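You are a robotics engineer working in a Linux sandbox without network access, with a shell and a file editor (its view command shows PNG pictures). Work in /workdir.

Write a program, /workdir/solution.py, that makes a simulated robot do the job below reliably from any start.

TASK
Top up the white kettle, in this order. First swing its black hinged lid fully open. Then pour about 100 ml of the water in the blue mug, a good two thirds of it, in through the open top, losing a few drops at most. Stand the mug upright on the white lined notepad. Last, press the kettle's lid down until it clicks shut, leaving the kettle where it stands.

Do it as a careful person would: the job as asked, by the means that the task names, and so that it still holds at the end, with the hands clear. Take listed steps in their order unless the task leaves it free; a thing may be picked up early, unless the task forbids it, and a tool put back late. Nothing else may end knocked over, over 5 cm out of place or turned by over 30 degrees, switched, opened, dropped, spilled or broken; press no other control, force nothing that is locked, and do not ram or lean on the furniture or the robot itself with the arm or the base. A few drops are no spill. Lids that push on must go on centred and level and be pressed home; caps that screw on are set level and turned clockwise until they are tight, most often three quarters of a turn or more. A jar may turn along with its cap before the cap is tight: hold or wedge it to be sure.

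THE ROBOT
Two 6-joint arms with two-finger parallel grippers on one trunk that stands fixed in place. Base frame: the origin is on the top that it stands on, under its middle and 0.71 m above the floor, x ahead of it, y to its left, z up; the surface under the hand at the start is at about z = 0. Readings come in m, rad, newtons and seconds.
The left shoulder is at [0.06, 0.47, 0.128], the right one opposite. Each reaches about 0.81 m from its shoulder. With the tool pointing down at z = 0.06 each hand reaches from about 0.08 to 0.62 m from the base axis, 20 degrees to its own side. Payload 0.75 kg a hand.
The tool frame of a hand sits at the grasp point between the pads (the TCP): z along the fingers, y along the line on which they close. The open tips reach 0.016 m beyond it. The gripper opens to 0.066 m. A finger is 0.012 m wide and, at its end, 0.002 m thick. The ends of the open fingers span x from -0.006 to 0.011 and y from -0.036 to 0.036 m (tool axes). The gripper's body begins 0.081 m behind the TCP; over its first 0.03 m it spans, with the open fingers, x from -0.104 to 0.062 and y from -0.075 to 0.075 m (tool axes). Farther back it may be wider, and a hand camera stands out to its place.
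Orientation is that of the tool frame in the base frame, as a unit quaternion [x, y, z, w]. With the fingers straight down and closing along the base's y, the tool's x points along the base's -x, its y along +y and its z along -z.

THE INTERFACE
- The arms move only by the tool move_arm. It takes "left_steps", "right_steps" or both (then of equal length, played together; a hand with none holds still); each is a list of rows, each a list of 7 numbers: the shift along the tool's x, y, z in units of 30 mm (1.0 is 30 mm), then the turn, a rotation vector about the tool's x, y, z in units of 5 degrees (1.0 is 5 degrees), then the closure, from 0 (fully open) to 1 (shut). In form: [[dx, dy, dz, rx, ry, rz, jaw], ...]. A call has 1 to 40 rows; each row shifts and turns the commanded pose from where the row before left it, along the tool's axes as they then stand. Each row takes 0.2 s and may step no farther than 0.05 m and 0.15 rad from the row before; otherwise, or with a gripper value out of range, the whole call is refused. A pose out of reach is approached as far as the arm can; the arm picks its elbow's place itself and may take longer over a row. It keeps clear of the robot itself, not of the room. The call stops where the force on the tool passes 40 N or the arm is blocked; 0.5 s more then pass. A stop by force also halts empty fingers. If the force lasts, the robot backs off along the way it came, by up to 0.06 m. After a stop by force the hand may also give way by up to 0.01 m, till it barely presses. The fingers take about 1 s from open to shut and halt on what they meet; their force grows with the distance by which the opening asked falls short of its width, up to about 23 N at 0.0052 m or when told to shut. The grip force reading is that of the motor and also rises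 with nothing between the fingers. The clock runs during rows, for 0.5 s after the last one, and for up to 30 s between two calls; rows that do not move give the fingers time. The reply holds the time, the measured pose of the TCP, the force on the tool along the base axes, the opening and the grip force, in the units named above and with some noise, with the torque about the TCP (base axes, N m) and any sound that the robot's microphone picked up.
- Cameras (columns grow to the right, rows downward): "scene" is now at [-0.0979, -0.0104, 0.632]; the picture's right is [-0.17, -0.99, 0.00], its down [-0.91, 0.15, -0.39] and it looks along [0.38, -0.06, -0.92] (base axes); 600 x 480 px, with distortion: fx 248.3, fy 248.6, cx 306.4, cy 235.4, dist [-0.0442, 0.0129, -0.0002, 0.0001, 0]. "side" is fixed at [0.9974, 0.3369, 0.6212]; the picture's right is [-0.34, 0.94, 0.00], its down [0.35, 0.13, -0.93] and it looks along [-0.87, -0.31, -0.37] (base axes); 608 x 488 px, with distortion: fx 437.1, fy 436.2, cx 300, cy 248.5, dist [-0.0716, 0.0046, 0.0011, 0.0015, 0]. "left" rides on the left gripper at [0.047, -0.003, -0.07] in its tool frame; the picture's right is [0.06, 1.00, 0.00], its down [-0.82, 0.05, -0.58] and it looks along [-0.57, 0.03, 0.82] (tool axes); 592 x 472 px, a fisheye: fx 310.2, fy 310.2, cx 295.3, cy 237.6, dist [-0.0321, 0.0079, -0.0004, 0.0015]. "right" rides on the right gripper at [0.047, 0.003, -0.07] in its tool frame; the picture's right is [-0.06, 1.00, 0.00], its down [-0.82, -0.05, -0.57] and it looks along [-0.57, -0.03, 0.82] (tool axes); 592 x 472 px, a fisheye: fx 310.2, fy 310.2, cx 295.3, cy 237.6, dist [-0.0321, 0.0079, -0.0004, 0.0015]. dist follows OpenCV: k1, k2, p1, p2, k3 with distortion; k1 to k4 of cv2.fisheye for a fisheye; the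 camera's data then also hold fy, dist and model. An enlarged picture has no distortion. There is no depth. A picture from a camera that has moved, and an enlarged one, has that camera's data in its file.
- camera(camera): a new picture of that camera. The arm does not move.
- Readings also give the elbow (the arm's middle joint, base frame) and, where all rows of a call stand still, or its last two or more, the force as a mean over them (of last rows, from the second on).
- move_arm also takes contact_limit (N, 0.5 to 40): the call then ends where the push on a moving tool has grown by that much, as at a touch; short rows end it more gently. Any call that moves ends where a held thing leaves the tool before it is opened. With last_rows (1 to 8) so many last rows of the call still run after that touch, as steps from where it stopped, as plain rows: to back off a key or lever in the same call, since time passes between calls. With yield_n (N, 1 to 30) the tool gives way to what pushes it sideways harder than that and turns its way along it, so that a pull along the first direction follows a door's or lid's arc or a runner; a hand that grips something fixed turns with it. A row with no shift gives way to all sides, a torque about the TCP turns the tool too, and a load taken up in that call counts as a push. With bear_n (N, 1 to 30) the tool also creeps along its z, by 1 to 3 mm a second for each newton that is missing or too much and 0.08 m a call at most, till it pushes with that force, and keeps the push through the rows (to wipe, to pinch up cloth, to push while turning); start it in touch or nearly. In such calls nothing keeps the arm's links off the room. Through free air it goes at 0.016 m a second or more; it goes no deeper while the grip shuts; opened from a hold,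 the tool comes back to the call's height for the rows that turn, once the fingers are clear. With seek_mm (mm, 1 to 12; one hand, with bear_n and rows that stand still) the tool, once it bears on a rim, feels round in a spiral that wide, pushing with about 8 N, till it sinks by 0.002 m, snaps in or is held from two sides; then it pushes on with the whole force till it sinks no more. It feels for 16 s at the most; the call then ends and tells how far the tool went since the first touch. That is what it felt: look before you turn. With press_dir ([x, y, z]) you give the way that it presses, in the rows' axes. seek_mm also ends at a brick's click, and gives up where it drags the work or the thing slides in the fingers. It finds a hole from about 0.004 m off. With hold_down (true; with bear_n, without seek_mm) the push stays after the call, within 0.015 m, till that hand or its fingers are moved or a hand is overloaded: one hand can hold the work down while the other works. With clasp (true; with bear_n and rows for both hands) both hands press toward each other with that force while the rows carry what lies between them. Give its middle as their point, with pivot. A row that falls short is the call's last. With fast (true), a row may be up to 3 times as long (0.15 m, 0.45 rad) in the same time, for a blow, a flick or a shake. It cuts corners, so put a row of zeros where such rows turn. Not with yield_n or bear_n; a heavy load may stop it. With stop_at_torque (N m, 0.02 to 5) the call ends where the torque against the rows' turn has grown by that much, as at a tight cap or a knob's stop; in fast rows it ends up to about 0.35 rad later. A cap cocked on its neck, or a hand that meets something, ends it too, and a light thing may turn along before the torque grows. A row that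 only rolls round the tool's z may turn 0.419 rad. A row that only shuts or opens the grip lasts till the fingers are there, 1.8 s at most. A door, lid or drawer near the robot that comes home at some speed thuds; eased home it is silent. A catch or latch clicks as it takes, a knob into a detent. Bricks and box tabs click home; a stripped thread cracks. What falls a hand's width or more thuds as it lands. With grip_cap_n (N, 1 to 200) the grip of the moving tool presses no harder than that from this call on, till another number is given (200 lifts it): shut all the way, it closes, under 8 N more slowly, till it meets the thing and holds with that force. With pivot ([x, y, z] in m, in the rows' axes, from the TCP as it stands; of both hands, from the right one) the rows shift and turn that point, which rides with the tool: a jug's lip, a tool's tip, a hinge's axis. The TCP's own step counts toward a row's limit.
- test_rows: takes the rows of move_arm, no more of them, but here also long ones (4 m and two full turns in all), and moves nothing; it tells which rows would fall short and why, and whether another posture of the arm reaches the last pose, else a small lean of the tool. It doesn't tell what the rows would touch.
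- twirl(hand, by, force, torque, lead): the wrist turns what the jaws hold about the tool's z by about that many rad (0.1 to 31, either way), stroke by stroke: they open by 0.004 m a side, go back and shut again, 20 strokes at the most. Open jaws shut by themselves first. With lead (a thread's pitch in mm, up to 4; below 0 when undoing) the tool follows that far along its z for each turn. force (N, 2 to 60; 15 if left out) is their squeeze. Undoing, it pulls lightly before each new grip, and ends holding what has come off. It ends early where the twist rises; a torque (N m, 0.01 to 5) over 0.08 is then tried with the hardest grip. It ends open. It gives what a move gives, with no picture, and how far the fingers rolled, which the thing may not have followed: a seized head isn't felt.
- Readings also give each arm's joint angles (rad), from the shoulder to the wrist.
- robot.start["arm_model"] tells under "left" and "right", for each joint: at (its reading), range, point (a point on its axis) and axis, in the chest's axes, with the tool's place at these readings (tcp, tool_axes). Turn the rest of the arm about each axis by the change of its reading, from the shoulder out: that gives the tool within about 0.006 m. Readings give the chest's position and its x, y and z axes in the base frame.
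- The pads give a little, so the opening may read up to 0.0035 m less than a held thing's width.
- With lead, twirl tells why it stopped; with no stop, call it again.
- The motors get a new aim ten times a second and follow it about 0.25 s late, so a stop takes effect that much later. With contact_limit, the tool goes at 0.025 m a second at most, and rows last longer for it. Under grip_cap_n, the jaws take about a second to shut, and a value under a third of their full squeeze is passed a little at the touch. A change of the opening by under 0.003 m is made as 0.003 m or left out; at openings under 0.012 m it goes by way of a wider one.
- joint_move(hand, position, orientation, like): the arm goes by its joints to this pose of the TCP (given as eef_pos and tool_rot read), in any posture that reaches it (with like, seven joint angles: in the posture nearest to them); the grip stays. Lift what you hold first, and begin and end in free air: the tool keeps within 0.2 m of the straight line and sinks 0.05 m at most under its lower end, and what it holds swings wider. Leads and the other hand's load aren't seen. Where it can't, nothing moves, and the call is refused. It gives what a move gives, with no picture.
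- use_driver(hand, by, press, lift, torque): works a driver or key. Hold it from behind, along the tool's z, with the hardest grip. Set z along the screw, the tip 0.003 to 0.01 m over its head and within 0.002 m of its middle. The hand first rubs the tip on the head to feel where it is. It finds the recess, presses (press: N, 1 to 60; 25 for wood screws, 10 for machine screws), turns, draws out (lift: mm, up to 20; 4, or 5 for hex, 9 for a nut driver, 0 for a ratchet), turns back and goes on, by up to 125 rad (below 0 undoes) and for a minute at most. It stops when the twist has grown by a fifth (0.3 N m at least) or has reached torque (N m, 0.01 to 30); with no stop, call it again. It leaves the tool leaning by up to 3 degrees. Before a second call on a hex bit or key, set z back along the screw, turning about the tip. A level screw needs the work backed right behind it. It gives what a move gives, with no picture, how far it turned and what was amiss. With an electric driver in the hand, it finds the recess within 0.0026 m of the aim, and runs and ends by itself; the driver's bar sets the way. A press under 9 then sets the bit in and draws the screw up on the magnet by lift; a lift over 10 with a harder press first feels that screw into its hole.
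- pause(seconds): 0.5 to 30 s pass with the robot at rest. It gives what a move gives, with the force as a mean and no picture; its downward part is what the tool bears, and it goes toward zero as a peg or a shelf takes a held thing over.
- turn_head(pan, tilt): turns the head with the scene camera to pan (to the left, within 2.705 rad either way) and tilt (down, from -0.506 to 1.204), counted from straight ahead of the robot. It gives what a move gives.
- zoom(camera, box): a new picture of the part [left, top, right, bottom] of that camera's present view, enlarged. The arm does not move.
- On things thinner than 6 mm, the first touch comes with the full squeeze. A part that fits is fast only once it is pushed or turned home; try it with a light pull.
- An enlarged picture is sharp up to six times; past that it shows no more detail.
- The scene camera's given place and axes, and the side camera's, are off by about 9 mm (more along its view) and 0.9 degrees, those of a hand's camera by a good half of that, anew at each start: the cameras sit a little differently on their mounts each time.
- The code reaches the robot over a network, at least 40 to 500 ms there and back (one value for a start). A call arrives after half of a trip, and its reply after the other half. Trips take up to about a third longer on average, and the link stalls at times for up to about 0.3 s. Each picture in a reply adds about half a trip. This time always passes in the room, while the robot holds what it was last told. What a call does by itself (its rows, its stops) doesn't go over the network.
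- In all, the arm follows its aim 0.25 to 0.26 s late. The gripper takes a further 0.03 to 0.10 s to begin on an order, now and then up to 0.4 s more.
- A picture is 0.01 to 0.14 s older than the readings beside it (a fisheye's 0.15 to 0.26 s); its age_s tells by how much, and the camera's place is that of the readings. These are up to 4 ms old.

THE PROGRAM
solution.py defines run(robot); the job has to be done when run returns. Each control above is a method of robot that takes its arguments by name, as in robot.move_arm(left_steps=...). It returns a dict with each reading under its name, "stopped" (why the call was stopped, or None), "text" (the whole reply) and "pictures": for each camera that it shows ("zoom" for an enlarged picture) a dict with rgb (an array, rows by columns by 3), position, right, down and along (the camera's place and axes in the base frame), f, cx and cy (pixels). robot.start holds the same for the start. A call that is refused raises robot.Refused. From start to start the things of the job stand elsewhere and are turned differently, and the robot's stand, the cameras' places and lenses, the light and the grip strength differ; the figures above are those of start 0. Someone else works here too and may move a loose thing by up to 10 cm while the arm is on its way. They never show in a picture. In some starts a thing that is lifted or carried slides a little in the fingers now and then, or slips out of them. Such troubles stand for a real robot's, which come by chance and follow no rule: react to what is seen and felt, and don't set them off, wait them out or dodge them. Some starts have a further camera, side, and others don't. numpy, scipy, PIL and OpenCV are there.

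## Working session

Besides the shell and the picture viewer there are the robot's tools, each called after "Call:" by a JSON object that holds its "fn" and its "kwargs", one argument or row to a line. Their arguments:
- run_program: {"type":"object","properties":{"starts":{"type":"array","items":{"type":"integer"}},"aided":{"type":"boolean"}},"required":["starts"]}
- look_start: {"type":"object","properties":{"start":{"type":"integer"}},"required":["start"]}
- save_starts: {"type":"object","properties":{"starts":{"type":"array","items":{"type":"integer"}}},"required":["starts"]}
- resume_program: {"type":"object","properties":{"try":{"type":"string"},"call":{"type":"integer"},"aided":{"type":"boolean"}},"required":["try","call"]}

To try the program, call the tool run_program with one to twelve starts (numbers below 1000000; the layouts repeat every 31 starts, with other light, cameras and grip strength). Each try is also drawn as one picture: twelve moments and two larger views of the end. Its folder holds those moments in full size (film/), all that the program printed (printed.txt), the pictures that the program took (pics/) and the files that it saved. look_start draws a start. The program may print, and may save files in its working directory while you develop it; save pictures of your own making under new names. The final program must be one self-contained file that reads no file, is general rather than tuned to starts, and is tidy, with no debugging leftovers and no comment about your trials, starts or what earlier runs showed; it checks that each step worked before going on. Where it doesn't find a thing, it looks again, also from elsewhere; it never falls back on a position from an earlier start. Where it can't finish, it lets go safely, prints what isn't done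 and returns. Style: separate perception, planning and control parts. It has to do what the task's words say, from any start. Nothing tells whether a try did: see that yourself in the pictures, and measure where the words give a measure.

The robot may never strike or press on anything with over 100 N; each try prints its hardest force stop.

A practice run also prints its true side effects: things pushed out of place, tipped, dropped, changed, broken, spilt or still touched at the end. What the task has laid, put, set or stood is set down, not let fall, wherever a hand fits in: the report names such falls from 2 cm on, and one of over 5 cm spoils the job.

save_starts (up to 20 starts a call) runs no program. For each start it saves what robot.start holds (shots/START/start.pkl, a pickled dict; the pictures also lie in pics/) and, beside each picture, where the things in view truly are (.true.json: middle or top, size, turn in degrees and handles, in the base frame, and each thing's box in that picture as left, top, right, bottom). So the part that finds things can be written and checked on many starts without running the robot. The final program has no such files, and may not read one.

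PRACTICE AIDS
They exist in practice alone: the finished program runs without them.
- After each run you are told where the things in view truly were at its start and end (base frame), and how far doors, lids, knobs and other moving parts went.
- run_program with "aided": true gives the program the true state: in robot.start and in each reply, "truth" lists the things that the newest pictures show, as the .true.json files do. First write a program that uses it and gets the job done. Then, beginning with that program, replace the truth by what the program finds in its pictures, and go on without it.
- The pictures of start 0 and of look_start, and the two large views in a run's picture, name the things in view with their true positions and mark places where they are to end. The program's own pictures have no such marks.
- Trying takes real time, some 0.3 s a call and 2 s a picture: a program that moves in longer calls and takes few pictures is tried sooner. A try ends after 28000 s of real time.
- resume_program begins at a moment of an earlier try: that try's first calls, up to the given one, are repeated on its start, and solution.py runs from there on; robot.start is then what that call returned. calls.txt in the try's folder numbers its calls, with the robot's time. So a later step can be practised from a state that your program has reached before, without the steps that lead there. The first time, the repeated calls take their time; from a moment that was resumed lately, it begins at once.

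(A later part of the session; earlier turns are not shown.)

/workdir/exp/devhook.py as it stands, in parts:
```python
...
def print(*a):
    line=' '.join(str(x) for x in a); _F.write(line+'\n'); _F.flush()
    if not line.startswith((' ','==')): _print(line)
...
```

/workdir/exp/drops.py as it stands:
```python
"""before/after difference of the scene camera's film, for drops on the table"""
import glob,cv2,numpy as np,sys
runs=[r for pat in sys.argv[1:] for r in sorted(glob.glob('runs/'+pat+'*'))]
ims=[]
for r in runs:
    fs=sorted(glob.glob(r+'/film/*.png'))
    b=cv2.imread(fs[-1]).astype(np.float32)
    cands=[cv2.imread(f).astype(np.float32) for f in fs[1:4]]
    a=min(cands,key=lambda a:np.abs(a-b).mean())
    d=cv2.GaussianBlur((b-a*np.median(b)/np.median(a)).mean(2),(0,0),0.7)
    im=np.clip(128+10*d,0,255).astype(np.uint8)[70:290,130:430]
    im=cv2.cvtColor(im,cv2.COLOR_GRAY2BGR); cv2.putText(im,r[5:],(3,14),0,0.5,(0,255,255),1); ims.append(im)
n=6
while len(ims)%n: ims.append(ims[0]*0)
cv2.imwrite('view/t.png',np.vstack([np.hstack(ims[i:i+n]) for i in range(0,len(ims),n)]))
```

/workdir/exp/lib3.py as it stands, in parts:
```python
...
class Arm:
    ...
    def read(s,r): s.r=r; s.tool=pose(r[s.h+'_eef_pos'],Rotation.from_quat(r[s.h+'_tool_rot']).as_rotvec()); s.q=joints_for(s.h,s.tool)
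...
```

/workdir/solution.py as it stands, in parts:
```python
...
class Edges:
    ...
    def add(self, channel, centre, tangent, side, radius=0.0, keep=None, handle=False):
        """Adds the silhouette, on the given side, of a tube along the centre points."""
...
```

View /workdir/view/t.png

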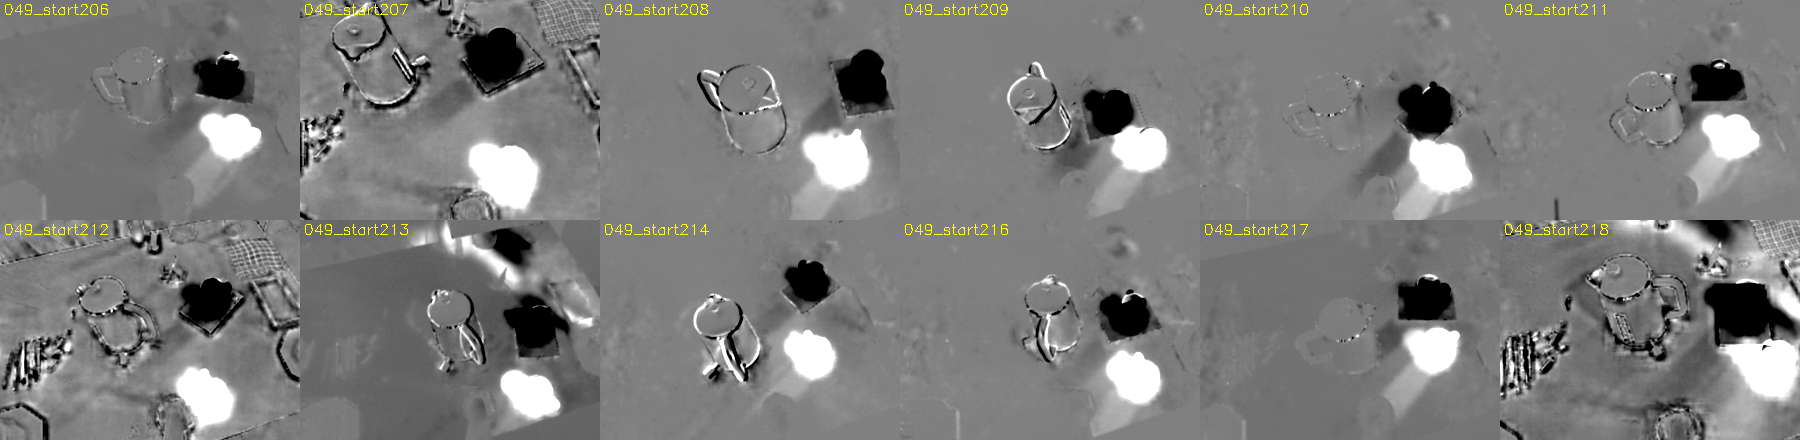

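View /workdir/runs/049_start212/film.png

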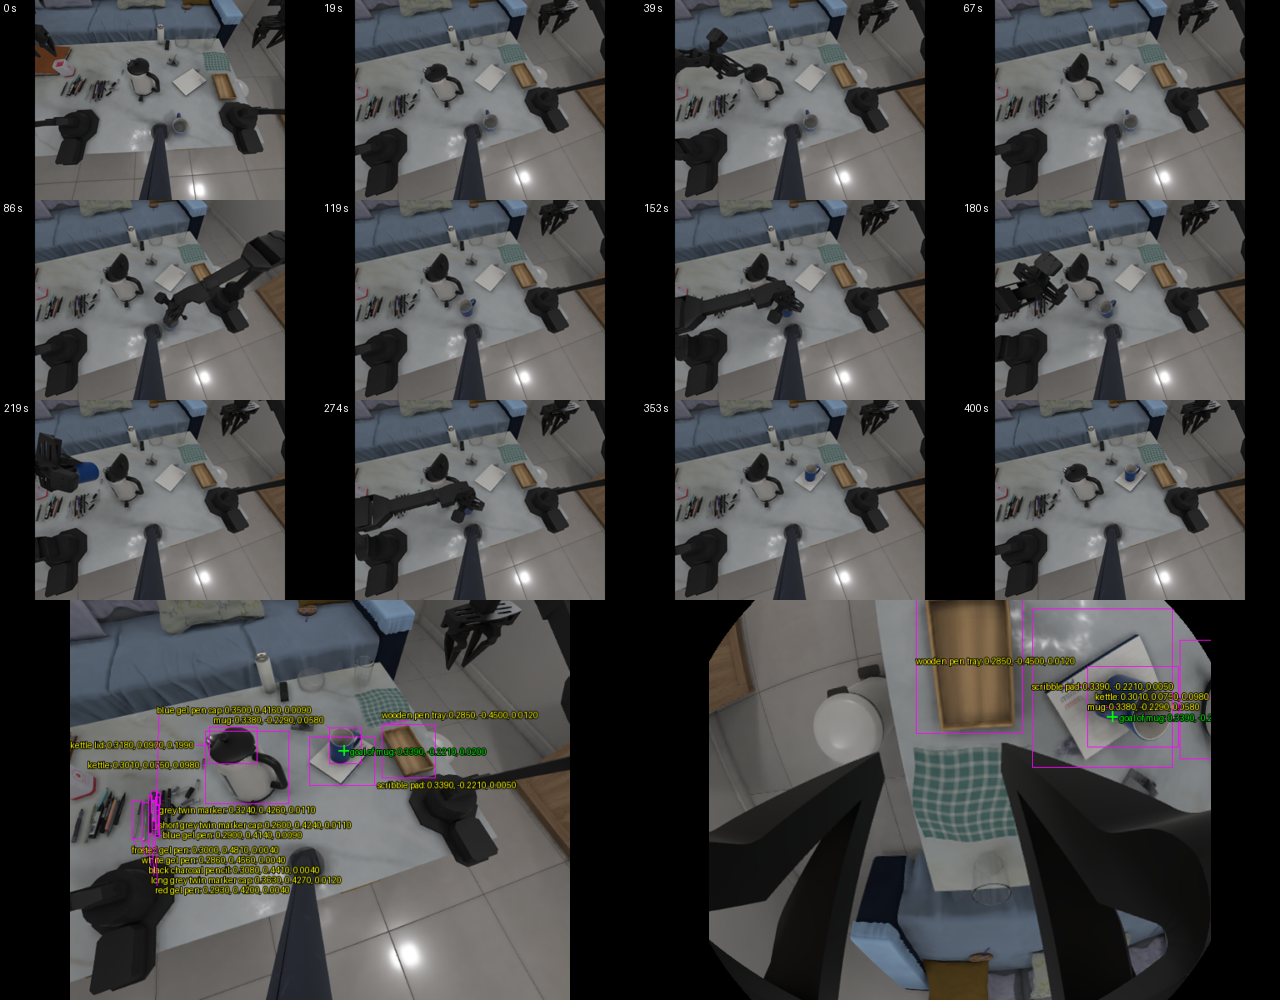

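Call:
{"fn": "run_program", "kwargs": {
  "starts": [219,221,222,223,226,231,233,236,238,243,245,249]
}}

```text
start 219: the program ran to its end; ended at 314 s after 153 calls; force stops 0; side effects: none; picture: runs/050_start219/film.png
truly, at the start (base frame, m): kettle lid middle [0.32, 0.064, 0.199], turned to -0.0 degrees (shut 0.0, open 82.0); mug middle [0.179, -0.322, 0.048], turned -74.0 degrees; kettle middle [0.299, 0.046, 0.098], turned -138.0 degrees; scribble pad middle [0.362, -0.264, 0.005], turned -61.0 degrees; wooden pen tray middle [0.285, -0.5, 0.012], turned 0.0 degrees; frosted gel pen middle [0.3, 0.431, 0.004], turned -97.0 degrees; black sign pen middle [0.357, 0.489, 0.005], turned -99.0 degrees; grey twin-tip pen middle [0.337, 0.506, 0.004], turned -100.0 degrees; broad pen nib middle [0.276, 0.516, 0.004], turned to 0.0 degrees (shut 0.0, open 2.0); long double marker cap middle [0.302, 0.533, 0.006], turned 81.0 degrees; peach gel pen middle [0.346, 0.515, 0.005], turned -99.0 degrees; grey twin marker middle [0.324, 0.376, 0.011], turned -88.0 degrees; white gel pen middle [0.286, 0.406, 0.004], turned -90.0 degrees; white gel pen cap middle [0.34, 0.406, 0.004], turned -90.0 degrees; thick black marker middle [0.332, 0.553, 0.008], turned -97.0 degrees; black double marker middle [0.367, 0.522, 0.005], turned -99.0 degrees
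truly, at the end (base frame, m): kettle lid middle [0.32, 0.063, 0.199], turned to -0.0 degrees (shut 0.0, open 82.0); mug middle [0.363, -0.279, 0.058], turned -100.0 degrees; kettle middle [0.299, 0.045, 0.098], turned -139.0 degrees; scribble pad middle [0.362, -0.264, 0.005], turned -61.0 degrees; wooden pen tray middle [0.285, -0.5, 0.012], turned 0.0 degrees; long double marker cap middle [0.302, 0.533, 0.006], turned 81.0 degrees; frosted gel pen middle [0.3, 0.431, 0.004], turned -97.0 degrees; grey twin-tip pen middle [0.337, 0.506, 0.004], turned -100.0 degrees; black sign pen middle [0.357, 0.489, 0.005], turned -99.0 degrees; peach gel pen middle [0.346, 0.515, 0.005], turned -99.0 degrees; thick black marker middle [0.332, 0.553, 0.008], turned -97.0 degrees; white gel pen middle [0.286, 0.406, 0.004], turned -90.0 degrees; black double marker middle [0.367, 0.522, 0.005], turned -99.0 degrees; grey twin marker middle [0.324, 0.376, 0.011], turned -88.0 degrees; short grey twin marker cap middle [0.26, 0.374, 0.011], turned 92.0 degrees; black charcoal pencil middle [0.308, 0.391, 0.004], turned -88.0 degrees
truly, parts that move: kettle lid turns from 0 (shut) to 82 (open) degrees: -0 at the start, -0 to 82 on the way, -0 at the end; broad pen nib turns from 0 (shut) to 2 (open) degrees: 0 at the start, 0 to 0 on the way, 0 at the end; kettle switch turns from 0 (shut) to 14 (open) degrees: -0 at the start, -0 to -0 on the way, 0 at the end; right table drawer slides from 0 (shut) to 280 (open) mm: 0 at the start, 0 to 0 on the way, 0 at the end
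poured about 105 of 137 ml
All steps are done.

start 221: the program ran to its end; ended at 199 s after 100 calls; force stops 0; side effects: none; picture: runs/050_start221/film.png
truly, at the start (base frame, m): kettle lid middle [0.231, 0.014, 0.199], turned to -0.0 degrees (shut 0.0, open 82.0); mug middle [0.018, -0.126, 0.048], turned 91.0 degrees; kettle middle [0.254, -0.002, 0.098], turned -36.0 degrees; scribble pad middle [0.225, -0.301, 0.005], turned 5.0 degrees; grey twin marker middle [0.324, 0.426, 0.011], turned -88.0 degrees; short grey twin marker cap middle [0.26, 0.423, 0.011], turned 92.0 degrees; blue gel pen middle [0.291, 0.414, 0.009], turned -89.0 degrees; frosted gel pen middle [0.3, 0.481, 0.004], turned -97.0 degrees; long grey twin marker cap middle [0.363, 0.427, 0.012], turned -88.0 degrees; white gel pen middle [0.286, 0.456, 0.004], turned -90.0 degrees; black charcoal pencil middle [0.308, 0.441, 0.004], turned -88.0 degrees; red twin marker middle [0.323, 0.432, 0.005], turned -88.0 degrees; white gel pen cap middle [0.34, 0.456, 0.004], turned -90.0 degrees; blue gel pen cap middle [0.35, 0.415, 0.009], turned -89.0 degrees; red gel pen middle [0.293, 0.42, 0.004], turned -88.0 degrees; short red twin marker cap middle [0.258, 0.43, 0.004], turned 92.0 degrees
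truly, at the end (base frame, m): kettle lid middle [0.231, 0.014, 0.199], turned to -0.0 degrees (shut 0.0, open 82.0); mug middle [0.213, -0.287, 0.058], turned 141.0 degrees; kettle middle [0.253, -0.003, 0.098], turned -36.0 degrees; scribble pad middle [0.225, -0.301, 0.005], turned 5.0 degrees; grey twin marker middle [0.324, 0.426, 0.011], turned -88.0 degrees; short grey twin marker cap middle [0.26, 0.423, 0.011], turned 92.0 degrees; blue gel pen middle [0.291, 0.414, 0.009], turned -89.0 degrees; frosted gel pen middle [0.3, 0.481, 0.004], turned -97.0 degrees; wooden pen tray middle [0.285, -0.45, 0.012], turned 0.0 degrees; long grey twin marker cap middle [0.363, 0.427, 0.012], turned -88.0 degrees; white gel pen middle [0.286, 0.456, 0.004], turned -90.0 degrees; black charcoal pencil middle [0.308, 0.441, 0.004], turned -88.0 degrees; red twin marker middle [0.323, 0.432, 0.005], turned -88.0 degrees; white gel pen cap middle [0.34, 0.456, 0.004], turned -90.0 degrees; blue gel pen cap middle [0.35, 0.415, 0.009], turned -89.0 degrees; red gel pen middle [0.293, 0.42, 0.004], turned -88.0 degrees
truly, parts that move: kettle lid turns from 0 (shut) to 82 (open) degrees: -0 at the start, -0 to 82 on the way, -0 at the end; kettle switch turns from 0 (shut) to 14 (open) degrees: -0 at the start, -0 to -0 on the way, 0 at the end; right table drawer slides from 0 (shut) to 280 (open) mm: 0 at the start, 0 to 0 on the way, 0 at the end
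poured about 102 of 136 ml
All steps are done.

start 222: the program ran to its end; ended at 184 s after 101 calls; force stops 0; side effects: none; picture: runs/050_start222/film.png
truly, at the start (base frame, m): kettle lid middle [0.343, 0.036, 0.199], turned to -0.0 degrees (shut 0.0, open 82.0); mug middle [0.005, -0.117, 0.048], turned 160.0 degrees; kettle middle [0.315, 0.042, 0.098], turned 170.0 degrees; scribble pad middle [0.217, -0.314, 0.005], turned -14.0 degrees; long double marker cap middle [0.302, 0.483, 0.006], turned 81.0 degrees; thick black marker middle [0.332, 0.503, 0.008], turned -97.0 degrees; broad pen nib middle [0.276, 0.466, 0.004], turned to 0.0 degrees (shut 0.0, open 2.0); grey twin-tip pen middle [0.337, 0.456, 0.004], turned -100.0 degrees; peach gel pen middle [0.346, 0.465, 0.005], turned -99.0 degrees; black sign pen middle [0.357, 0.439, 0.005], turned -99.0 degrees; black double marker middle [0.367, 0.472, 0.005], turned -99.0 degrees; black brush pen middle [0.373, 0.484, 0.005], turned -98.0 degrees; olive gel pen middle [0.333, 0.529, 0.004], turned -94.0 degrees; wooden pen tray middle [0.285, -0.55, 0.012], turned 0.0 degrees; frosted gel pen middle [0.3, 0.381, 0.004], turned -97.0 degrees; grey rollerball pen middle [0.334, 0.565, 0.005], turned -92.0 degrees
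truly, at the end (base frame, m): kettle lid middle [0.34, 0.037, 0.199], turned to -0.0 degrees (shut 0.0, open 82.0); mug middle [0.221, -0.294, 0.058], turned 79.0 degrees; kettle middle [0.313, 0.043, 0.098], turned 168.0 degrees; scribble pad middle [0.217, -0.314, 0.005], turned -14.0 degrees; thick black marker middle [0.332, 0.503, 0.008], turned -97.0 degrees; long double marker cap middle [0.302, 0.483, 0.006], turned 81.0 degrees; grey twin-tip pen middle [0.337, 0.456, 0.004], turned -100.0 degrees; peach gel pen middle [0.346, 0.465, 0.005], turned -99.0 degrees; black double marker middle [0.367, 0.472, 0.005], turned -99.0 degrees; black sign pen middle [0.357, 0.439, 0.005], turned -99.0 degrees; olive gel pen middle [0.333, 0.529, 0.004], turned -94.0 degrees; black brush pen middle [0.373, 0.484, 0.005], turned -98.0 degrees; wooden pen tray middle [0.285, -0.55, 0.012], turned 0.0 degrees; grey rollerball pen middle [0.334, 0.565, 0.005], turned -92.0 degrees; aqua click pen middle [0.399, 0.506, 0.005], turned -104.0 degrees; frosted gel pen middle [0.3, 0.381, 0.004], turned -97.0 degrees
truly, parts that move: kettle lid turns from 0 (shut) to 82 (open) degrees: -0 at the start, -0 to 82 on the way, -0 at the end; broad pen nib turns from 0 (shut) to 2 (open) degrees: 0 at the start, 0 to 0 on the way, 0 at the end; kettle switch turns from 0 (shut) to 14 (open) degrees: -0 at the start, -0 to -0 on the way, 0 at the end; right table drawer slides from 0 (shut) to 280 (open) mm: 0 at the start, 0 to 0 on the way, 0 at the end
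poured about 101 of 136 ml
All steps are done.

start 223: the program ran to its end; ended at 191 s after 102 calls; force stops 0; side effects: none; picture: runs/050_start223/film.png
truly, at the start (base frame, m): kettle lid middle [0.422, -0.02, 0.199], turned to -0.0 degrees (shut 0.0, open 82.0); mug middle [0.086, -0.187, 0.048], turned -89.0 degrees; kettle middle [0.444, -0.003, 0.098], turned 39.0 degrees; scribble pad middle [0.351, -0.276, 0.005], turned 116.0 degrees; thick black marker middle [0.332, 0.503, 0.008], turned -97.0 degrees; long double marker cap middle [0.302, 0.483, 0.006], turned 81.0 degrees; broad pen nib middle [0.276, 0.466, 0.004], turned to 0.0 degrees (shut 0.0, open 2.0); grey twin-tip pen middle [0.337, 0.456, 0.004], turned -100.0 degrees; peach gel pen middle [0.346, 0.465, 0.005], turned -99.0 degrees; black sign pen middle [0.357, 0.439, 0.005], turned -99.0 degrees; black double marker middle [0.367, 0.472, 0.005], turned -99.0 degrees; black brush pen middle [0.373, 0.484, 0.005], turned -98.0 degrees; olive gel pen middle [0.333, 0.529, 0.004], turned -94.0 degrees; wooden pen tray middle [0.285, -0.55, 0.012], turned 0.0 degrees; frosted gel pen middle [0.3, 0.381, 0.004], turned -97.0 degrees; grey rollerball pen middle [0.334, 0.565, 0.005], turned -92.0 degrees
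truly, at the end (base frame, m): kettle lid middle [0.421, -0.021, 0.199], turned to -0.0 degrees (shut 0.0, open 82.0); mug middle [0.346, -0.266, 0.058], turned 140.0 degrees; kettle middle [0.443, -0.004, 0.098], turned 37.0 degrees; scribble pad middle [0.351, -0.276, 0.005], turned 116.0 degrees; thick black marker middle [0.332, 0.503, 0.008], turned -97.0 degrees; long double marker cap middle [0.302, 0.483, 0.006], turned 81.0 degrees; grey twin-tip pen middle [0.337, 0.456, 0.004], turned -100.0 degrees; broad pen nib middle [0.276, 0.466, 0.004], turned to 0.0 degrees (shut 0.0, open 2.0); peach gel pen middle [0.346, 0.465, 0.005], turned -99.0 degrees; black sign pen middle [0.357, 0.439, 0.005], turned -99.0 degrees; black double marker middle [0.367, 0.472, 0.005], turned -99.0 degrees; black brush pen middle [0.373, 0.484, 0.005], turned -98.0 degrees; olive gel pen middle [0.333, 0.529, 0.004], turned -94.0 degrees; frosted gel pen middle [0.3, 0.381, 0.004], turned -97.0 degrees; aqua click pen middle [0.399, 0.506, 0.005], turned -104.0 degrees; grey rollerball pen middle [0.334, 0.565, 0.005], turned -92.0 degrees
truly, parts that move: kettle lid turns from 0 (shut) to 82 (open) degrees: -0 at the start, -0 to 82 on the way, -0 at the end; broad pen nib turns from 0 (shut) to 2 (open) degrees: 0 at the start, 0 to 0 on the way, 0 at the end; kettle switch turns from 0 (shut) to 14 (open) degrees: -0 at the start, -0 to -0 on the way, 0 at the end; right table drawer slides from 0 (shut) to 280 (open) mm: 0 at the start, 0 to 0 on the way, 0 at the end
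poured about 100 of 138 ml
All steps are done.

start 226: the program ran to its end; ended at 351 s after 205 calls; force stops 0; side effects: none; picture: runs/050_start226/film.png
truly, at the start (base frame, m): kettle lid middle [0.445, 0.039, 0.199], turned to -0.0 degrees (shut 0.0, open 82.0); mug middle [0.107, -0.168, 0.048], turned 157.0 degrees; kettle middle [0.453, 0.012, 0.098], turned -72.0 degrees; scribble pad middle [0.329, -0.28, 0.005], turned 42.0 degrees; thick black marker middle [0.332, 0.503, 0.008], turned -97.0 degrees; long double marker cap middle [0.302, 0.483, 0.006], turned 81.0 degrees; broad pen nib middle [0.276, 0.466, 0.004], turned to 0.0 degrees (shut 0.0, open 2.0); grey twin-tip pen middle [0.337, 0.456, 0.004], turned -100.0 degrees; peach gel pen middle [0.346, 0.465, 0.005], turned -99.0 degrees; black double marker middle [0.367, 0.472, 0.005], turned -99.0 degrees; black sign pen middle [0.357, 0.439, 0.005], turned -99.0 degrees; olive gel pen middle [0.333, 0.529, 0.004], turned -94.0 degrees; black brush pen middle [0.373, 0.484, 0.005], turned -98.0 degrees; wooden pen tray middle [0.285, -0.55, 0.012], turned 0.0 degrees; grey rollerball pen middle [0.334, 0.565, 0.005], turned -92.0 degrees; frosted gel pen middle [0.3, 0.381, 0.004], turned -97.0 degrees
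truly, at the end (base frame, m): kettle lid middle [0.444, 0.038, 0.199], turned to -0.0 degrees (shut 0.0, open 82.0); mug middle [0.346, -0.29, 0.058], turned -40.0 degrees; kettle middle [0.452, 0.011, 0.098], turned -73.0 degrees; scribble pad middle [0.329, -0.28, 0.005], turned 42.0 degrees; long double marker cap middle [0.302, 0.483, 0.006], turned 81.0 degrees; broad pen nib middle [0.276, 0.466, 0.004], turned to 0.0 degrees (shut 0.0, open 2.0); thick black marker middle [0.332, 0.503, 0.008], turned -97.0 degrees; wooden pen tray middle [0.285, -0.55, 0.012], turned 0.0 degrees; grey twin-tip pen middle [0.337, 0.456, 0.004], turned -100.0 degrees; peach gel pen middle [0.346, 0.465, 0.005], turned -99.0 degrees; black sign pen middle [0.357, 0.439, 0.005], turned -99.0 degrees; black double marker middle [0.367, 0.472, 0.005], turned -99.0 degrees; black brush pen middle [0.373, 0.484, 0.005], turned -98.0 degrees; olive gel pen middle [0.333, 0.529, 0.004], turned -94.0 degrees; frosted gel pen middle [0.3, 0.381, 0.004], turned -97.0 degrees; white gel pen middle [0.286, 0.356, 0.004], turned -90.0 degrees
truly, parts that move: kettle lid turns from 0 (shut) to 82 (open) degrees: -0 at the start, -0 to 82 on the way, -0 at the end; broad pen nib turns from 0 (shut) to 2 (open) degrees: 0 at the start, 0 to 0 on the way, 0 at the end; kettle switch turns from 0 (shut) to 14 (open) degrees: -0 at the start, -0 to -0 on the way, 0 at the end; right table drawer slides from 0 (shut) to 280 (open) mm: 0 at the start, 0 to 0 on the way, 0 at the end
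pour_water: the mug has slid too far in the fingers
poured about 106 of 135 ml
stand_mug: the mug has slid too far in the fingers
All steps are done.

start 231: the program ran to its end; ended at 330 s after 157 calls; force stops 0; side effects: none; picture: runs/050_start231/film.png
truly, at the start (base frame, m): kettle lid middle [0.392, 0.072, 0.199], turned to -0.0 degrees (shut 0.0, open 82.0); mug middle [0.032, -0.156, 0.048], turned 92.0 degrees; kettle middle [0.365, 0.065, 0.098], turned -164.0 degrees; scribble pad middle [0.243, -0.255, 0.005], turned -72.0 degrees; grey twin marker middle [0.324, 0.426, 0.011], turned -88.0 degrees; wooden pen tray middle [0.285, -0.45, 0.012], turned 0.0 degrees; short grey twin marker cap middle [0.26, 0.424, 0.011], turned 92.0 degrees; frosted gel pen middle [0.3, 0.481, 0.004], turned -97.0 degrees; blue gel pen middle [0.29, 0.414, 0.009], turned -89.0 degrees; white gel pen middle [0.286, 0.456, 0.004], turned -90.0 degrees; long grey twin marker cap middle [0.363, 0.427, 0.012], turned -88.0 degrees; black charcoal pencil middle [0.308, 0.441, 0.004], turned -88.0 degrees; red twin marker middle [0.323, 0.432, 0.005], turned -88.0 degrees; white gel pen cap middle [0.34, 0.456, 0.004], turned -90.0 degrees; blue gel pen cap middle [0.35, 0.416, 0.009], turned -89.0 degrees; red gel pen middle [0.293, 0.42, 0.004], turned -88.0 degrees
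truly, at the end (base frame, m): kettle lid middle [0.392, 0.072, 0.199], turned to -0.0 degrees (shut 0.0, open 82.0); mug middle [0.22, -0.246, 0.058], turned 166.0 degrees; kettle middle [0.364, 0.065, 0.098], turned -165.0 degrees; scribble pad middle [0.243, -0.255, 0.005], turned -72.0 degrees; grey twin marker middle [0.324, 0.426, 0.011], turned -88.0 degrees; wooden pen tray middle [0.285, -0.45, 0.012], turned 0.0 degrees; short grey twin marker cap middle [0.26, 0.424, 0.011], turned 92.0 degrees; blue gel pen middle [0.29, 0.414, 0.009], turned -89.0 degrees; frosted gel pen middle [0.3, 0.481, 0.004], turned -97.0 degrees; white gel pen middle [0.286, 0.456, 0.004], turned -90.0 degrees; long grey twin marker cap middle [0.363, 0.427, 0.012], turned -88.0 degrees; black charcoal pencil middle [0.308, 0.441, 0.004], turned -88.0 degrees; red twin marker middle [0.323, 0.432, 0.005], turned -88.0 degrees; blue gel pen cap middle [0.35, 0.416, 0.009], turned -89.0 degrees; red gel pen middle [0.293, 0.42, 0.004], turned -88.0 degrees; dark sketching pencil middle [0.319, 0.409, 0.004], turned -90.0 degrees
truly, parts that move: kettle lid turns from 0 (shut) to 82 (open) degrees: -0 at the start, -0 to 82 on the way, -0 at the end; kettle switch turns from 0 (shut) to 14 (open) degrees: -0 at the start, -0 to -0 on the way, 0 at the end; right table drawer slides from 0 (shut) to 280 (open) mm: 0 at the start, 0 to 0 on the way, 0 at the end
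poured about 104 of 136 ml
All steps are done.

start 233: the program ran to its end; ended at 290 s after 157 calls; force stops 0; side effects: none; picture: runs/050_start233/film.png
truly, at the start (base frame, m): kettle lid middle [0.256, 0.123, 0.199], turned to -0.0 degrees (shut 0.0, open 82.0); mug middle [0.026, -0.14, 0.048], turned 64.0 degrees; kettle middle [0.238, 0.102, 0.098], turned -130.0 degrees; scribble pad middle [0.33, -0.198, 0.005], turned 134.0 degrees; grey twin marker middle [0.324, 0.426, 0.011], turned -88.0 degrees; wooden pen tray middle [0.285, -0.45, 0.012], turned 0.0 degrees; short grey twin marker cap middle [0.26, 0.424, 0.011], turned 92.0 degrees; blue gel pen middle [0.29, 0.414, 0.009], turned -89.0 degrees; frosted gel pen middle [0.3, 0.481, 0.004], turned -97.0 degrees; white gel pen middle [0.286, 0.456, 0.004], turned -90.0 degrees; long grey twin marker cap middle [0.363, 0.427, 0.012], turned -88.0 degrees; black charcoal pencil middle [0.308, 0.441, 0.004], turned -88.0 degrees; red twin marker middle [0.323, 0.432, 0.005], turned -88.0 degrees; white gel pen cap middle [0.34, 0.456, 0.004], turned -90.0 degrees; blue gel pen cap middle [0.35, 0.416, 0.009], turned -89.0 degrees; red gel pen middle [0.293, 0.42, 0.004], turned -88.0 degrees
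truly, at the end (base frame, m): kettle lid middle [0.258, 0.123, 0.199], turned to -0.0 degrees (shut 0.0, open 82.0); mug middle [0.321, -0.191, 0.058], turned 139.0 degrees; kettle middle [0.239, 0.103, 0.098], turned -131.0 degrees; scribble pad middle [0.33, -0.198, 0.005], turned 134.0 degrees; grey twin marker middle [0.324, 0.426, 0.011], turned -88.0 degrees; short grey twin marker cap middle [0.26, 0.424, 0.011], turned 92.0 degrees; frosted gel pen middle [0.3, 0.481, 0.004], turned -97.0 degrees; blue gel pen middle [0.29, 0.414, 0.009], turned -89.0 degrees; white gel pen middle [0.286, 0.456, 0.004], turned -90.0 degrees; black charcoal pencil middle [0.308, 0.441, 0.004], turned -88.0 degrees; long grey twin marker cap middle [0.363, 0.427, 0.012], turned -88.0 degrees; red twin marker middle [0.323, 0.432, 0.005], turned -88.0 degrees; white gel pen cap middle [0.34, 0.456, 0.004], turned -90.0 degrees; wooden pen tray middle [0.285, -0.45, 0.012], turned 0.0 degrees; blue gel pen cap middle [0.35, 0.416, 0.009], turned -89.0 degrees; red gel pen middle [0.293, 0.42, 0.004], turned -88.0 degrees
truly, parts that move: kettle lid turns from 0 (shut) to 82 (open) degrees: -0 at the start, -0 to 82 on the way, -0 at the end; kettle switch turns from 0 (shut) to 14 (open) degrees: -0 at the start, -0 to -0 on the way, 0 at the end; right table drawer slides from 0 (shut) to 280 (open) mm: 0 at the start, 0 to 0 on the way, 0 at the end
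poured about 102 of 135 ml
All steps are done.

start 236: the program ran to its end; ended at 263 s after 150 calls; force stops 0; side effects: none; picture: runs/050_start236/film.png
truly, at the start (base frame, m): kettle lid middle [0.348, 0.129, 0.199], turned to -0.0 degrees (shut 0.0, open 82.0); mug middle [0.115, -0.143, 0.048], turned 166.0 degrees; kettle middle [0.337, 0.103, 0.098], turned -113.0 degrees; scribble pad middle [0.326, -0.241, 0.005], turned -150.0 degrees; grey twin marker middle [0.324, 0.426, 0.011], turned -88.0 degrees; short grey twin marker cap middle [0.26, 0.424, 0.011], turned 92.0 degrees; wooden pen tray middle [0.285, -0.45, 0.012], turned 0.0 degrees; blue gel pen middle [0.29, 0.414, 0.009], turned -89.0 degrees; frosted gel pen middle [0.3, 0.481, 0.004], turned -97.0 degrees; white gel pen middle [0.286, 0.456, 0.004], turned -90.0 degrees; long grey twin marker cap middle [0.363, 0.427, 0.012], turned -88.0 degrees; black charcoal pencil middle [0.308, 0.441, 0.004], turned -88.0 degrees; red twin marker middle [0.323, 0.432, 0.005], turned -88.0 degrees; white gel pen cap middle [0.34, 0.456, 0.004], turned -90.0 degrees; blue gel pen cap middle [0.35, 0.416, 0.009], turned -89.0 degrees; red gel pen middle [0.293, 0.42, 0.004], turned -88.0 degrees
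truly, at the end (base frame, m): kettle lid middle [0.348, 0.129, 0.199], turned to -0.0 degrees (shut 0.0, open 82.0); mug middle [0.347, -0.244, 0.058], turned -19.0 degrees; kettle middle [0.337, 0.104, 0.098], turned -112.0 degrees; scribble pad middle [0.326, -0.241, 0.005], turned -150.0 degrees; grey twin marker middle [0.324, 0.426, 0.011], turned -88.0 degrees; short grey twin marker cap middle [0.26, 0.424, 0.011], turned 92.0 degrees; blue gel pen middle [0.29, 0.414, 0.009], turned -89.0 degrees; frosted gel pen middle [0.3, 0.481, 0.004], turned -97.0 degrees; white gel pen middle [0.286, 0.456, 0.004], turned -90.0 degrees; black charcoal pencil middle [0.308, 0.441, 0.004], turned -88.0 degrees; long grey twin marker cap middle [0.363, 0.427, 0.012], turned -88.0 degrees; red twin marker middle [0.323, 0.432, 0.005], turned -88.0 degrees; white gel pen cap middle [0.34, 0.456, 0.004], turned -90.0 degrees; wooden pen tray middle [0.285, -0.45, 0.012], turned 0.0 degrees; blue gel pen cap middle [0.35, 0.416, 0.009], turned -89.0 degrees; red gel pen middle [0.293, 0.42, 0.004], turned -88.0 degrees
truly, parts that move: kettle lid turns from 0 (shut) to 82 (open) degrees: -0 at the start, -0 to 82 on the way, -0 at the end; kettle switch turns from 0 (shut) to 14 (open) degrees: -0 at the start, -0 to -0 on the way, 0 at the end; right table drawer slides from 0 (shut) to 280 (open) mm: 0 at the start, 0 to 0 on the way, 0 at the end
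poured about 107 of 136 ml
All steps are done.

start 238: the program ran to its end; ended at 306 s after 151 calls; force stops 0; side effects: none; picture: runs/050_start238/film.png
truly, at the start (base frame, m): kettle lid middle [0.438, 0.138, 0.199], turned to -0.0 degrees (shut 0.0, open 82.0); mug middle [0.052, -0.106, 0.048], turned 174.0 degrees; kettle middle [0.466, 0.13, 0.098], turned -14.0 degrees; scribble pad middle [0.405, -0.2, 0.005], turned 105.0 degrees; grey twin marker middle [0.324, 0.426, 0.011], turned -88.0 degrees; wooden pen tray middle [0.285, -0.45, 0.012], turned 0.0 degrees; short grey twin marker cap middle [0.26, 0.424, 0.011], turned 92.0 degrees; frosted gel pen middle [0.3, 0.481, 0.004], turned -97.0 degrees; blue gel pen middle [0.29, 0.414, 0.009], turned -89.0 degrees; white gel pen middle [0.286, 0.456, 0.004], turned -90.0 degrees; long grey twin marker cap middle [0.363, 0.427, 0.012], turned -88.0 degrees; black charcoal pencil middle [0.308, 0.441, 0.004], turned -88.0 degrees; red twin marker middle [0.323, 0.432, 0.005], turned -88.0 degrees; white gel pen cap middle [0.34, 0.456, 0.004], turned -90.0 degrees; blue gel pen cap middle [0.35, 0.416, 0.009], turned -89.0 degrees; red gel pen middle [0.293, 0.42, 0.004], turned -88.0 degrees
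truly, at the end (base frame, m): kettle lid middle [0.438, 0.138, 0.199], turned to -0.0 degrees (shut 0.0, open 82.0); mug middle [0.409, -0.174, 0.058], turned 122.0 degrees; kettle middle [0.465, 0.131, 0.098], turned -14.0 degrees; scribble pad middle [0.405, -0.2, 0.005], turned 105.0 degrees; grey twin marker middle [0.324, 0.426, 0.011], turned -88.0 degrees; short grey twin marker cap middle [0.26, 0.424, 0.011], turned 92.0 degrees; wooden pen tray middle [0.285, -0.45, 0.012], turned 0.0 degrees; blue gel pen middle [0.29, 0.414, 0.009], turned -89.0 degrees; frosted gel pen middle [0.3, 0.481, 0.004], turned -97.0 degrees; white gel pen middle [0.286, 0.456, 0.004], turned -90.0 degrees; black charcoal pencil middle [0.308, 0.441, 0.004], turned -88.0 degrees; red twin marker middle [0.323, 0.432, 0.005], turned -88.0 degrees; long grey twin marker cap middle [0.363, 0.427, 0.012], turned -88.0 degrees; red gel pen middle [0.293, 0.42, 0.004], turned -88.0 degrees; blue gel pen cap middle [0.35, 0.416, 0.009], turned -89.0 degrees; dark sketching pencil middle [0.319, 0.409, 0.004], turned -90.0 degrees
truly, parts that move: kettle lid turns from 0 (shut) to 82 (open) degrees: -0 at the start, -0 to 82 on the way, -0 at the end; kettle switch turns from 0 (shut) to 14 (open) degrees: -0 at the start, -0 to -0 on the way, 0 at the end; right table drawer slides from 0 (shut) to 280 (open) mm: 0 at the start, 0 to 0 on the way, 0 at the end
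poured about 99 of 136 ml
All steps are done.

start 243: the program ran to its end; ended at 298 s after 152 calls; force stops 0; side effects: none; picture: runs/050_start243/film.png
truly, at the start (base frame, m): kettle lid middle [0.318, 0.097, 0.199], turned to -0.0 degrees (shut 0.0, open 82.0); mug middle [0.037, -0.104, 0.048], turned -3.0 degrees; kettle middle [0.301, 0.075, 0.098], turned -127.0 degrees; scribble pad middle [0.339, -0.221, 0.005], turned 124.0 degrees; grey twin marker middle [0.324, 0.426, 0.011], turned -88.0 degrees; wooden pen tray middle [0.285, -0.45, 0.012], turned 0.0 degrees; short grey twin marker cap middle [0.26, 0.424, 0.011], turned 92.0 degrees; frosted gel pen middle [0.3, 0.481, 0.004], turned -97.0 degrees; blue gel pen middle [0.29, 0.414, 0.009], turned -89.0 degrees; white gel pen middle [0.286, 0.456, 0.004], turned -90.0 degrees; long grey twin marker cap middle [0.363, 0.427, 0.012], turned -88.0 degrees; black charcoal pencil middle [0.308, 0.441, 0.004], turned -88.0 degrees; red twin marker middle [0.323, 0.432, 0.005], turned -88.0 degrees; white gel pen cap middle [0.34, 0.456, 0.004], turned -90.0 degrees; blue gel pen cap middle [0.35, 0.416, 0.009], turned -89.0 degrees; red gel pen middle [0.293, 0.42, 0.004], turned -88.0 degrees
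truly, at the end (base frame, m): kettle lid middle [0.319, 0.098, 0.199], turned to -0.0 degrees (shut 0.0, open 82.0); mug middle [0.353, -0.23, 0.058], turned -40.0 degrees; kettle middle [0.302, 0.076, 0.098], turned -127.0 degrees; scribble pad middle [0.339, -0.221, 0.005], turned 124.0 degrees; grey twin marker middle [0.324, 0.426, 0.011], turned -88.0 degrees; short grey twin marker cap middle [0.26, 0.424, 0.011], turned 92.0 degrees; blue gel pen middle [0.29, 0.414, 0.009], turned -89.0 degrees; frosted gel pen middle [0.3, 0.481, 0.004], turned -97.0 degrees; white gel pen middle [0.286, 0.456, 0.004], turned -90.0 degrees; black charcoal pencil middle [0.308, 0.441, 0.004], turned -88.0 degrees; wooden pen tray middle [0.285, -0.45, 0.012], turned 0.0 degrees; red twin marker middle [0.323, 0.432, 0.005], turned -88.0 degrees; long grey twin marker cap middle [0.363, 0.427, 0.012], turned -88.0 degrees; red gel pen middle [0.293, 0.42, 0.004], turned -88.0 degrees; blue gel pen cap middle [0.35, 0.416, 0.009], turned -89.0 degrees; dark sketching pencil middle [0.319, 0.409, 0.004], turned -90.0 degrees
truly, parts that move: kettle lid turns from 0 (shut) to 82 (open) degrees: -0 at the start, -0 to 82 on the way, -0 at the end; kettle switch turns from 0 (shut) to 14 (open) degrees: -0 at the start, -0 to -0 on the way, 0 at the end; right table drawer slides from 0 (shut) to 280 (open) mm: 0 at the start, 0 to 0 on the way, 0 at the end
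poured about 106 of 136 ml
All steps are done.

start 245: the program ran to its end; ended at 323 s after 155 calls; force stops 0; side effects: none; picture: runs/050_start245/film.png
truly, at the start (base frame, m): kettle lid middle [0.239, 0.084, 0.199], turned to -0.0 degrees (shut 0.0, open 82.0); mug middle [0.15, -0.154, 0.048], turned 5.0 degrees; kettle middle [0.211, 0.083, 0.098], turned -176.0 degrees; scribble pad middle [0.416, -0.241, 0.005], turned 114.0 degrees; grey twin marker middle [0.324, 0.426, 0.011], turned -88.0 degrees; wooden pen tray middle [0.285, -0.45, 0.012], turned 0.0 degrees; short grey twin marker cap middle [0.26, 0.424, 0.011], turned 92.0 degrees; frosted gel pen middle [0.3, 0.481, 0.004], turned -97.0 degrees; blue gel pen middle [0.29, 0.414, 0.009], turned -89.0 degrees; white gel pen middle [0.286, 0.456, 0.004], turned -90.0 degrees; long grey twin marker cap middle [0.363, 0.427, 0.012], turned -88.0 degrees; black charcoal pencil middle [0.308, 0.441, 0.004], turned -88.0 degrees; red twin marker middle [0.323, 0.432, 0.005], turned -88.0 degrees; white gel pen cap middle [0.34, 0.456, 0.004], turned -90.0 degrees; blue gel pen cap middle [0.35, 0.416, 0.009], turned -89.0 degrees; red gel pen middle [0.293, 0.42, 0.004], turned -88.0 degrees
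truly, at the end (base frame, m): kettle lid middle [0.238, 0.083, 0.199], turned to -0.0 degrees (shut 0.0, open 82.0); mug middle [0.444, -0.233, 0.058], turned 16.0 degrees; kettle middle [0.21, 0.081, 0.098], turned -175.0 degrees; scribble pad middle [0.416, -0.241, 0.005], turned 114.0 degrees; grey twin marker middle [0.324, 0.426, 0.011], turned -88.0 degrees; short grey twin marker cap middle [0.26, 0.424, 0.011], turned 92.0 degrees; blue gel pen middle [0.29, 0.414, 0.009], turned -89.0 degrees; long grey twin marker cap middle [0.363, 0.427, 0.012], turned -88.0 degrees; frosted gel pen middle [0.3, 0.481, 0.004], turned -97.0 degrees; black charcoal pencil middle [0.308, 0.441, 0.004], turned -88.0 degrees; white gel pen middle [0.286, 0.456, 0.004], turned -90.0 degrees; red twin marker middle [0.323, 0.432, 0.005], turned -88.0 degrees; white gel pen cap middle [0.34, 0.456, 0.004], turned -90.0 degrees; blue gel pen cap middle [0.35, 0.416, 0.009], turned -89.0 degrees; red gel pen middle [0.293, 0.42, 0.004], turned -88.0 degrees; short red twin marker cap middle [0.258, 0.43, 0.004], turned 92.0 degrees
truly, parts that move: kettle lid turns from 0 (shut) to 82 (open) degrees: -0 at the start, -0 to 82 on the way, -0 at the end; kettle switch turns from 0 (shut) to 14 (open) degrees: -0 at the start, -0 to -0 on the way, 0 at the end; right table drawer slides from 0 (shut) to 280 (open) mm: 0 at the start, 0 to 0 on the way, 0 at the end
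poured about 101 of 136 ml
All steps are done.

start 249: the program ran to its end; ended at 290 s after 158 calls; force stops 0; side effects: none; picture: runs/050_start249/film.png
truly, at the start (base frame, m): kettle lid middle [0.318, 0.019, 0.199], turned to -0.0 degrees (shut 0.0, open 82.0); mug middle [0.065, -0.261, 0.048], turned 174.0 degrees; kettle middle [0.309, -0.008, 0.098], turned -108.0 degrees; scribble pad middle [0.256, -0.26, 0.005], turned 163.0 degrees; wooden pen tray middle [0.285, -0.5, 0.012], turned 0.0 degrees; frosted gel pen middle [0.3, 0.431, 0.004], turned -97.0 degrees; grey twin-tip pen middle [0.337, 0.506, 0.004], turned -100.0 degrees; black sign pen middle [0.357, 0.489, 0.005], turned -99.0 degrees; broad pen nib middle [0.276, 0.516, 0.004], turned to 0.0 degrees (shut 0.0, open 2.0); long double marker cap middle [0.302, 0.533, 0.006], turned 81.0 degrees; peach gel pen middle [0.346, 0.515, 0.005], turned -99.0 degrees; thick black marker middle [0.332, 0.553, 0.008], turned -97.0 degrees; white gel pen middle [0.286, 0.406, 0.004], turned -90.0 degrees; grey twin marker middle [0.324, 0.376, 0.011], turned -88.0 degrees; black double marker middle [0.367, 0.522, 0.005], turned -99.0 degrees; white gel pen cap middle [0.34, 0.406, 0.004], turned -90.0 degrees
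truly, at the end (base frame, m): kettle lid middle [0.318, 0.018, 0.199], turned to -0.0 degrees (shut 0.0, open 82.0); mug middle [0.274, -0.258, 0.058], turned 0.0 degrees; kettle middle [0.309, -0.008, 0.098], turned -108.0 degrees; scribble pad middle [0.256, -0.26, 0.005], turned 163.0 degrees; wooden pen tray middle [0.285, -0.5, 0.012], turned 0.0 degrees; frosted gel pen middle [0.3, 0.431, 0.004], turned -97.0 degrees; black sign pen middle [0.357, 0.489, 0.005], turned -99.0 degrees; grey twin-tip pen middle [0.337, 0.506, 0.004], turned -100.0 degrees; grey twin marker middle [0.324, 0.376, 0.011], turned -88.0 degrees; white gel pen middle [0.286, 0.406, 0.004], turned -90.0 degrees; long double marker cap middle [0.302, 0.533, 0.006], turned 81.0 degrees; peach gel pen middle [0.346, 0.515, 0.005], turned -99.0 degrees; white gel pen cap middle [0.34, 0.406, 0.004], turned -90.0 degrees; short grey twin marker cap middle [0.26, 0.374, 0.011], turned 92.0 degrees; black charcoal pencil middle [0.308, 0.391, 0.004], turned -88.0 degrees; thick black marker middle [0.332, 0.553, 0.008], turned -97.0 degrees
truly, parts that move: kettle lid turns from 0 (shut) to 82 (open) degrees: -0 at the start, -0 to 81.9 on the way, -0 at the end; broad pen nib turns from 0 (shut) to 2 (open) degrees: 0 at the start, 0 to 0 on the way, 0 at the end; kettle switch turns from 0 (shut) to 14 (open) degrees: -0 at the start, -0 to -0 on the way, 0 at the end; right table drawer slides from 0 (shut) to 280 (open) mm: 0 at the start, 0 to 0 on the way, 0 at the end
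poured about 101 of 137 ml
All steps are done.
```

```bash
cd /workdir; python exp/drops.py 050; cmp solution.py cand_047.py && echo same; cat runs/047_*/printed.txt runs/049_*/printed.txt runs/050_*/printed.txt | grep -o 'about [0-9]*' | sort -k2 -n | sed -n '1p;$p'; grep -L "All steps are done" runs/047_start*/printed.txt runs/049_start*/printed.txt runs/050_start*/printed.txt; grep -H "slid\|slip\|not " runs/04[79]_*/printed.txt runs/050_*/printed.txt; echo ---; head -20 solution.py; grep -n "open(\|pickle\|truth\|print(" solution.py; grep -n -i "trial\|start [0-9]\|earlier run\|debug\|TODO" solution.py; python - <<'E'
import ast,re
s=open('/workdir/solution.py').read(); t=ast.parse(s)
names=set()
for n in ast.walk(t):
    if isinstance(n,(ast.FunctionDef,ast.ClassDef)): names.add(n.name)
for n in t.body:
    if isinstance(n,ast.Assign):
        for x in ast.walk(n):
            if isinstance(x,ast.Name) and isinstance(x.ctx,ast.Store): names.add(x.id)
    if isinstance(n,(ast.Import,ast.ImportFrom)): names|={a.asname or a.name for a in n.names}
print('unused:',[n for n in names if len(re.findall(r'\b'+n+r'\b',s))<2])
E
```

```text
same
about 97
about 110
runs/049_start212/printed.txt:pour_water: the mug has slid too far in the fingers
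runs/050_start226/printed.txt:pour_water: the mug has slid too far in the fingers
runs/050_start226/printed.txt:stand_mug: the mug has slid too far in the fingers
---
"""Tops up the kettle: opens its lid, pours 100 ml from the mug, stands the mug on the notepad and shuts the lid.

The things are found by fitting their outlines to pictures; the same fits show up the errors of the arms and
cameras. The lid is swung by its knob. The mug is pinched by its wall, and is tipped as far as its measured fill asks.
"""
import copy

import cv2
import numpy as np
from scipy.ndimage import distance_transform_edt, uniform_filter1d
from scipy.sparse import csr_matrix
from scipy.sparse.csgraph import dijkstra
from scipy.spatial.distance import cdist
from scipy.spatial.transform import Rotation

# =====================================================================================
# Geometry. A pose is a 4 x 4 matrix; most helpers also take stacks of them.
# =====================================================================================

X, Y, Z = np.eye(3)
426:    doubt is the covariance of the step from the guess to the truth."""
1935:                print(f"poured about {self.water_at_first - self.water:.0f} of {self.water_at_first:.0f} ml")
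2007:            print(f"{step.__name__}: {hitch}")
2021:    print("Not done: " + ", ".join(name for name, _ in steps) if steps else "All steps are done.")
2023:        print("The mug slipped out of the fingers on the way, so water may have been spilt.")
792:        guess, trials = place(self.state), self.state + 1e-5 * np.eye(len(self.state))
793:        slope = difference(guess, view.pose @ inverse(view.camera(trials)) @ place(trials)).T / 1e-5
unused: ['run']
```

View /workdir/view/t.png

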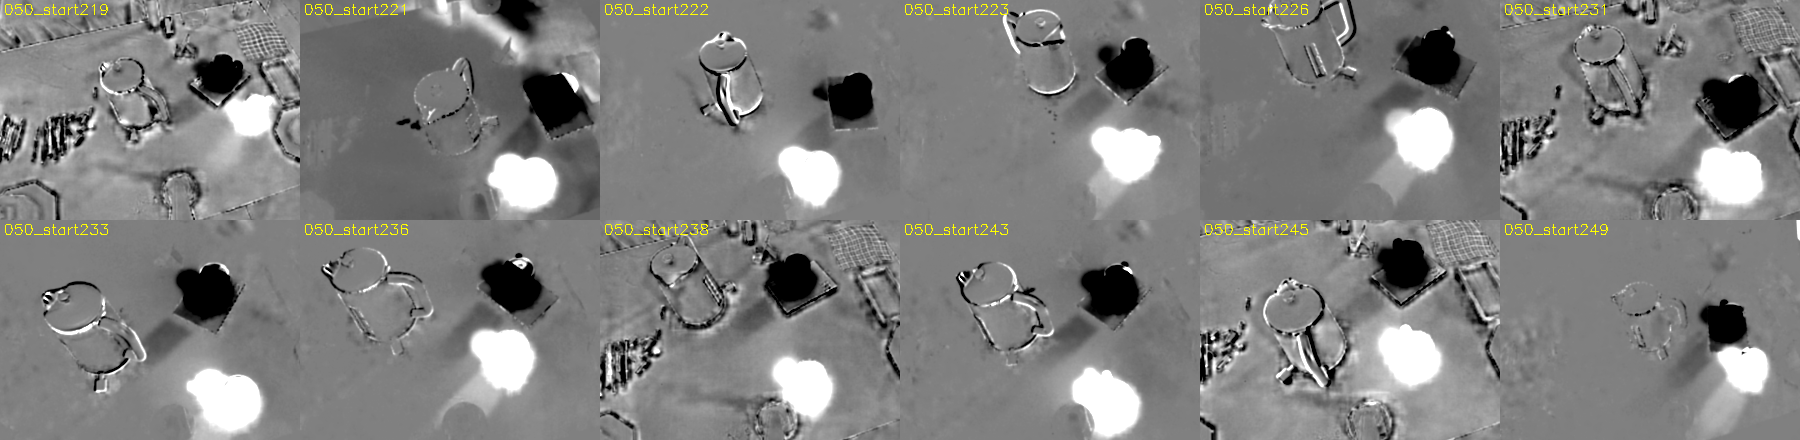

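```bash
cd /workdir; python - <<'E'
import cv2,glob,numpy as np
out=[]
for s,(cx,cy) in ((221,(240,192)),(223,(285,195)),(243,(262,140))):
    fs=sorted(glob.glob(f'runs/050_start{s}/film/*.png')); col=[]
    for f in (fs[1],fs[-1]):
        im=cv2.imread(f)[cy-40:cy+40,cx-55:cx+55].astype(np.float32)
        im=np.clip((im-np.median(im))*2.5+150,0,255).astype(np.uint8)
        im=cv2.resize(im,None,fx=5,fy=5,interpolation=cv2.INTER_CUBIC); cv2.putText(im,f'{s} {f.split("/")[-1]}',(3,14),0,0.5,(0,255,255),1); col.append(im)
    out.append(np.vstack(col))
cv2.imwrite('view/t.png',np.hstack(out))
E
```

```text
(no output)
```

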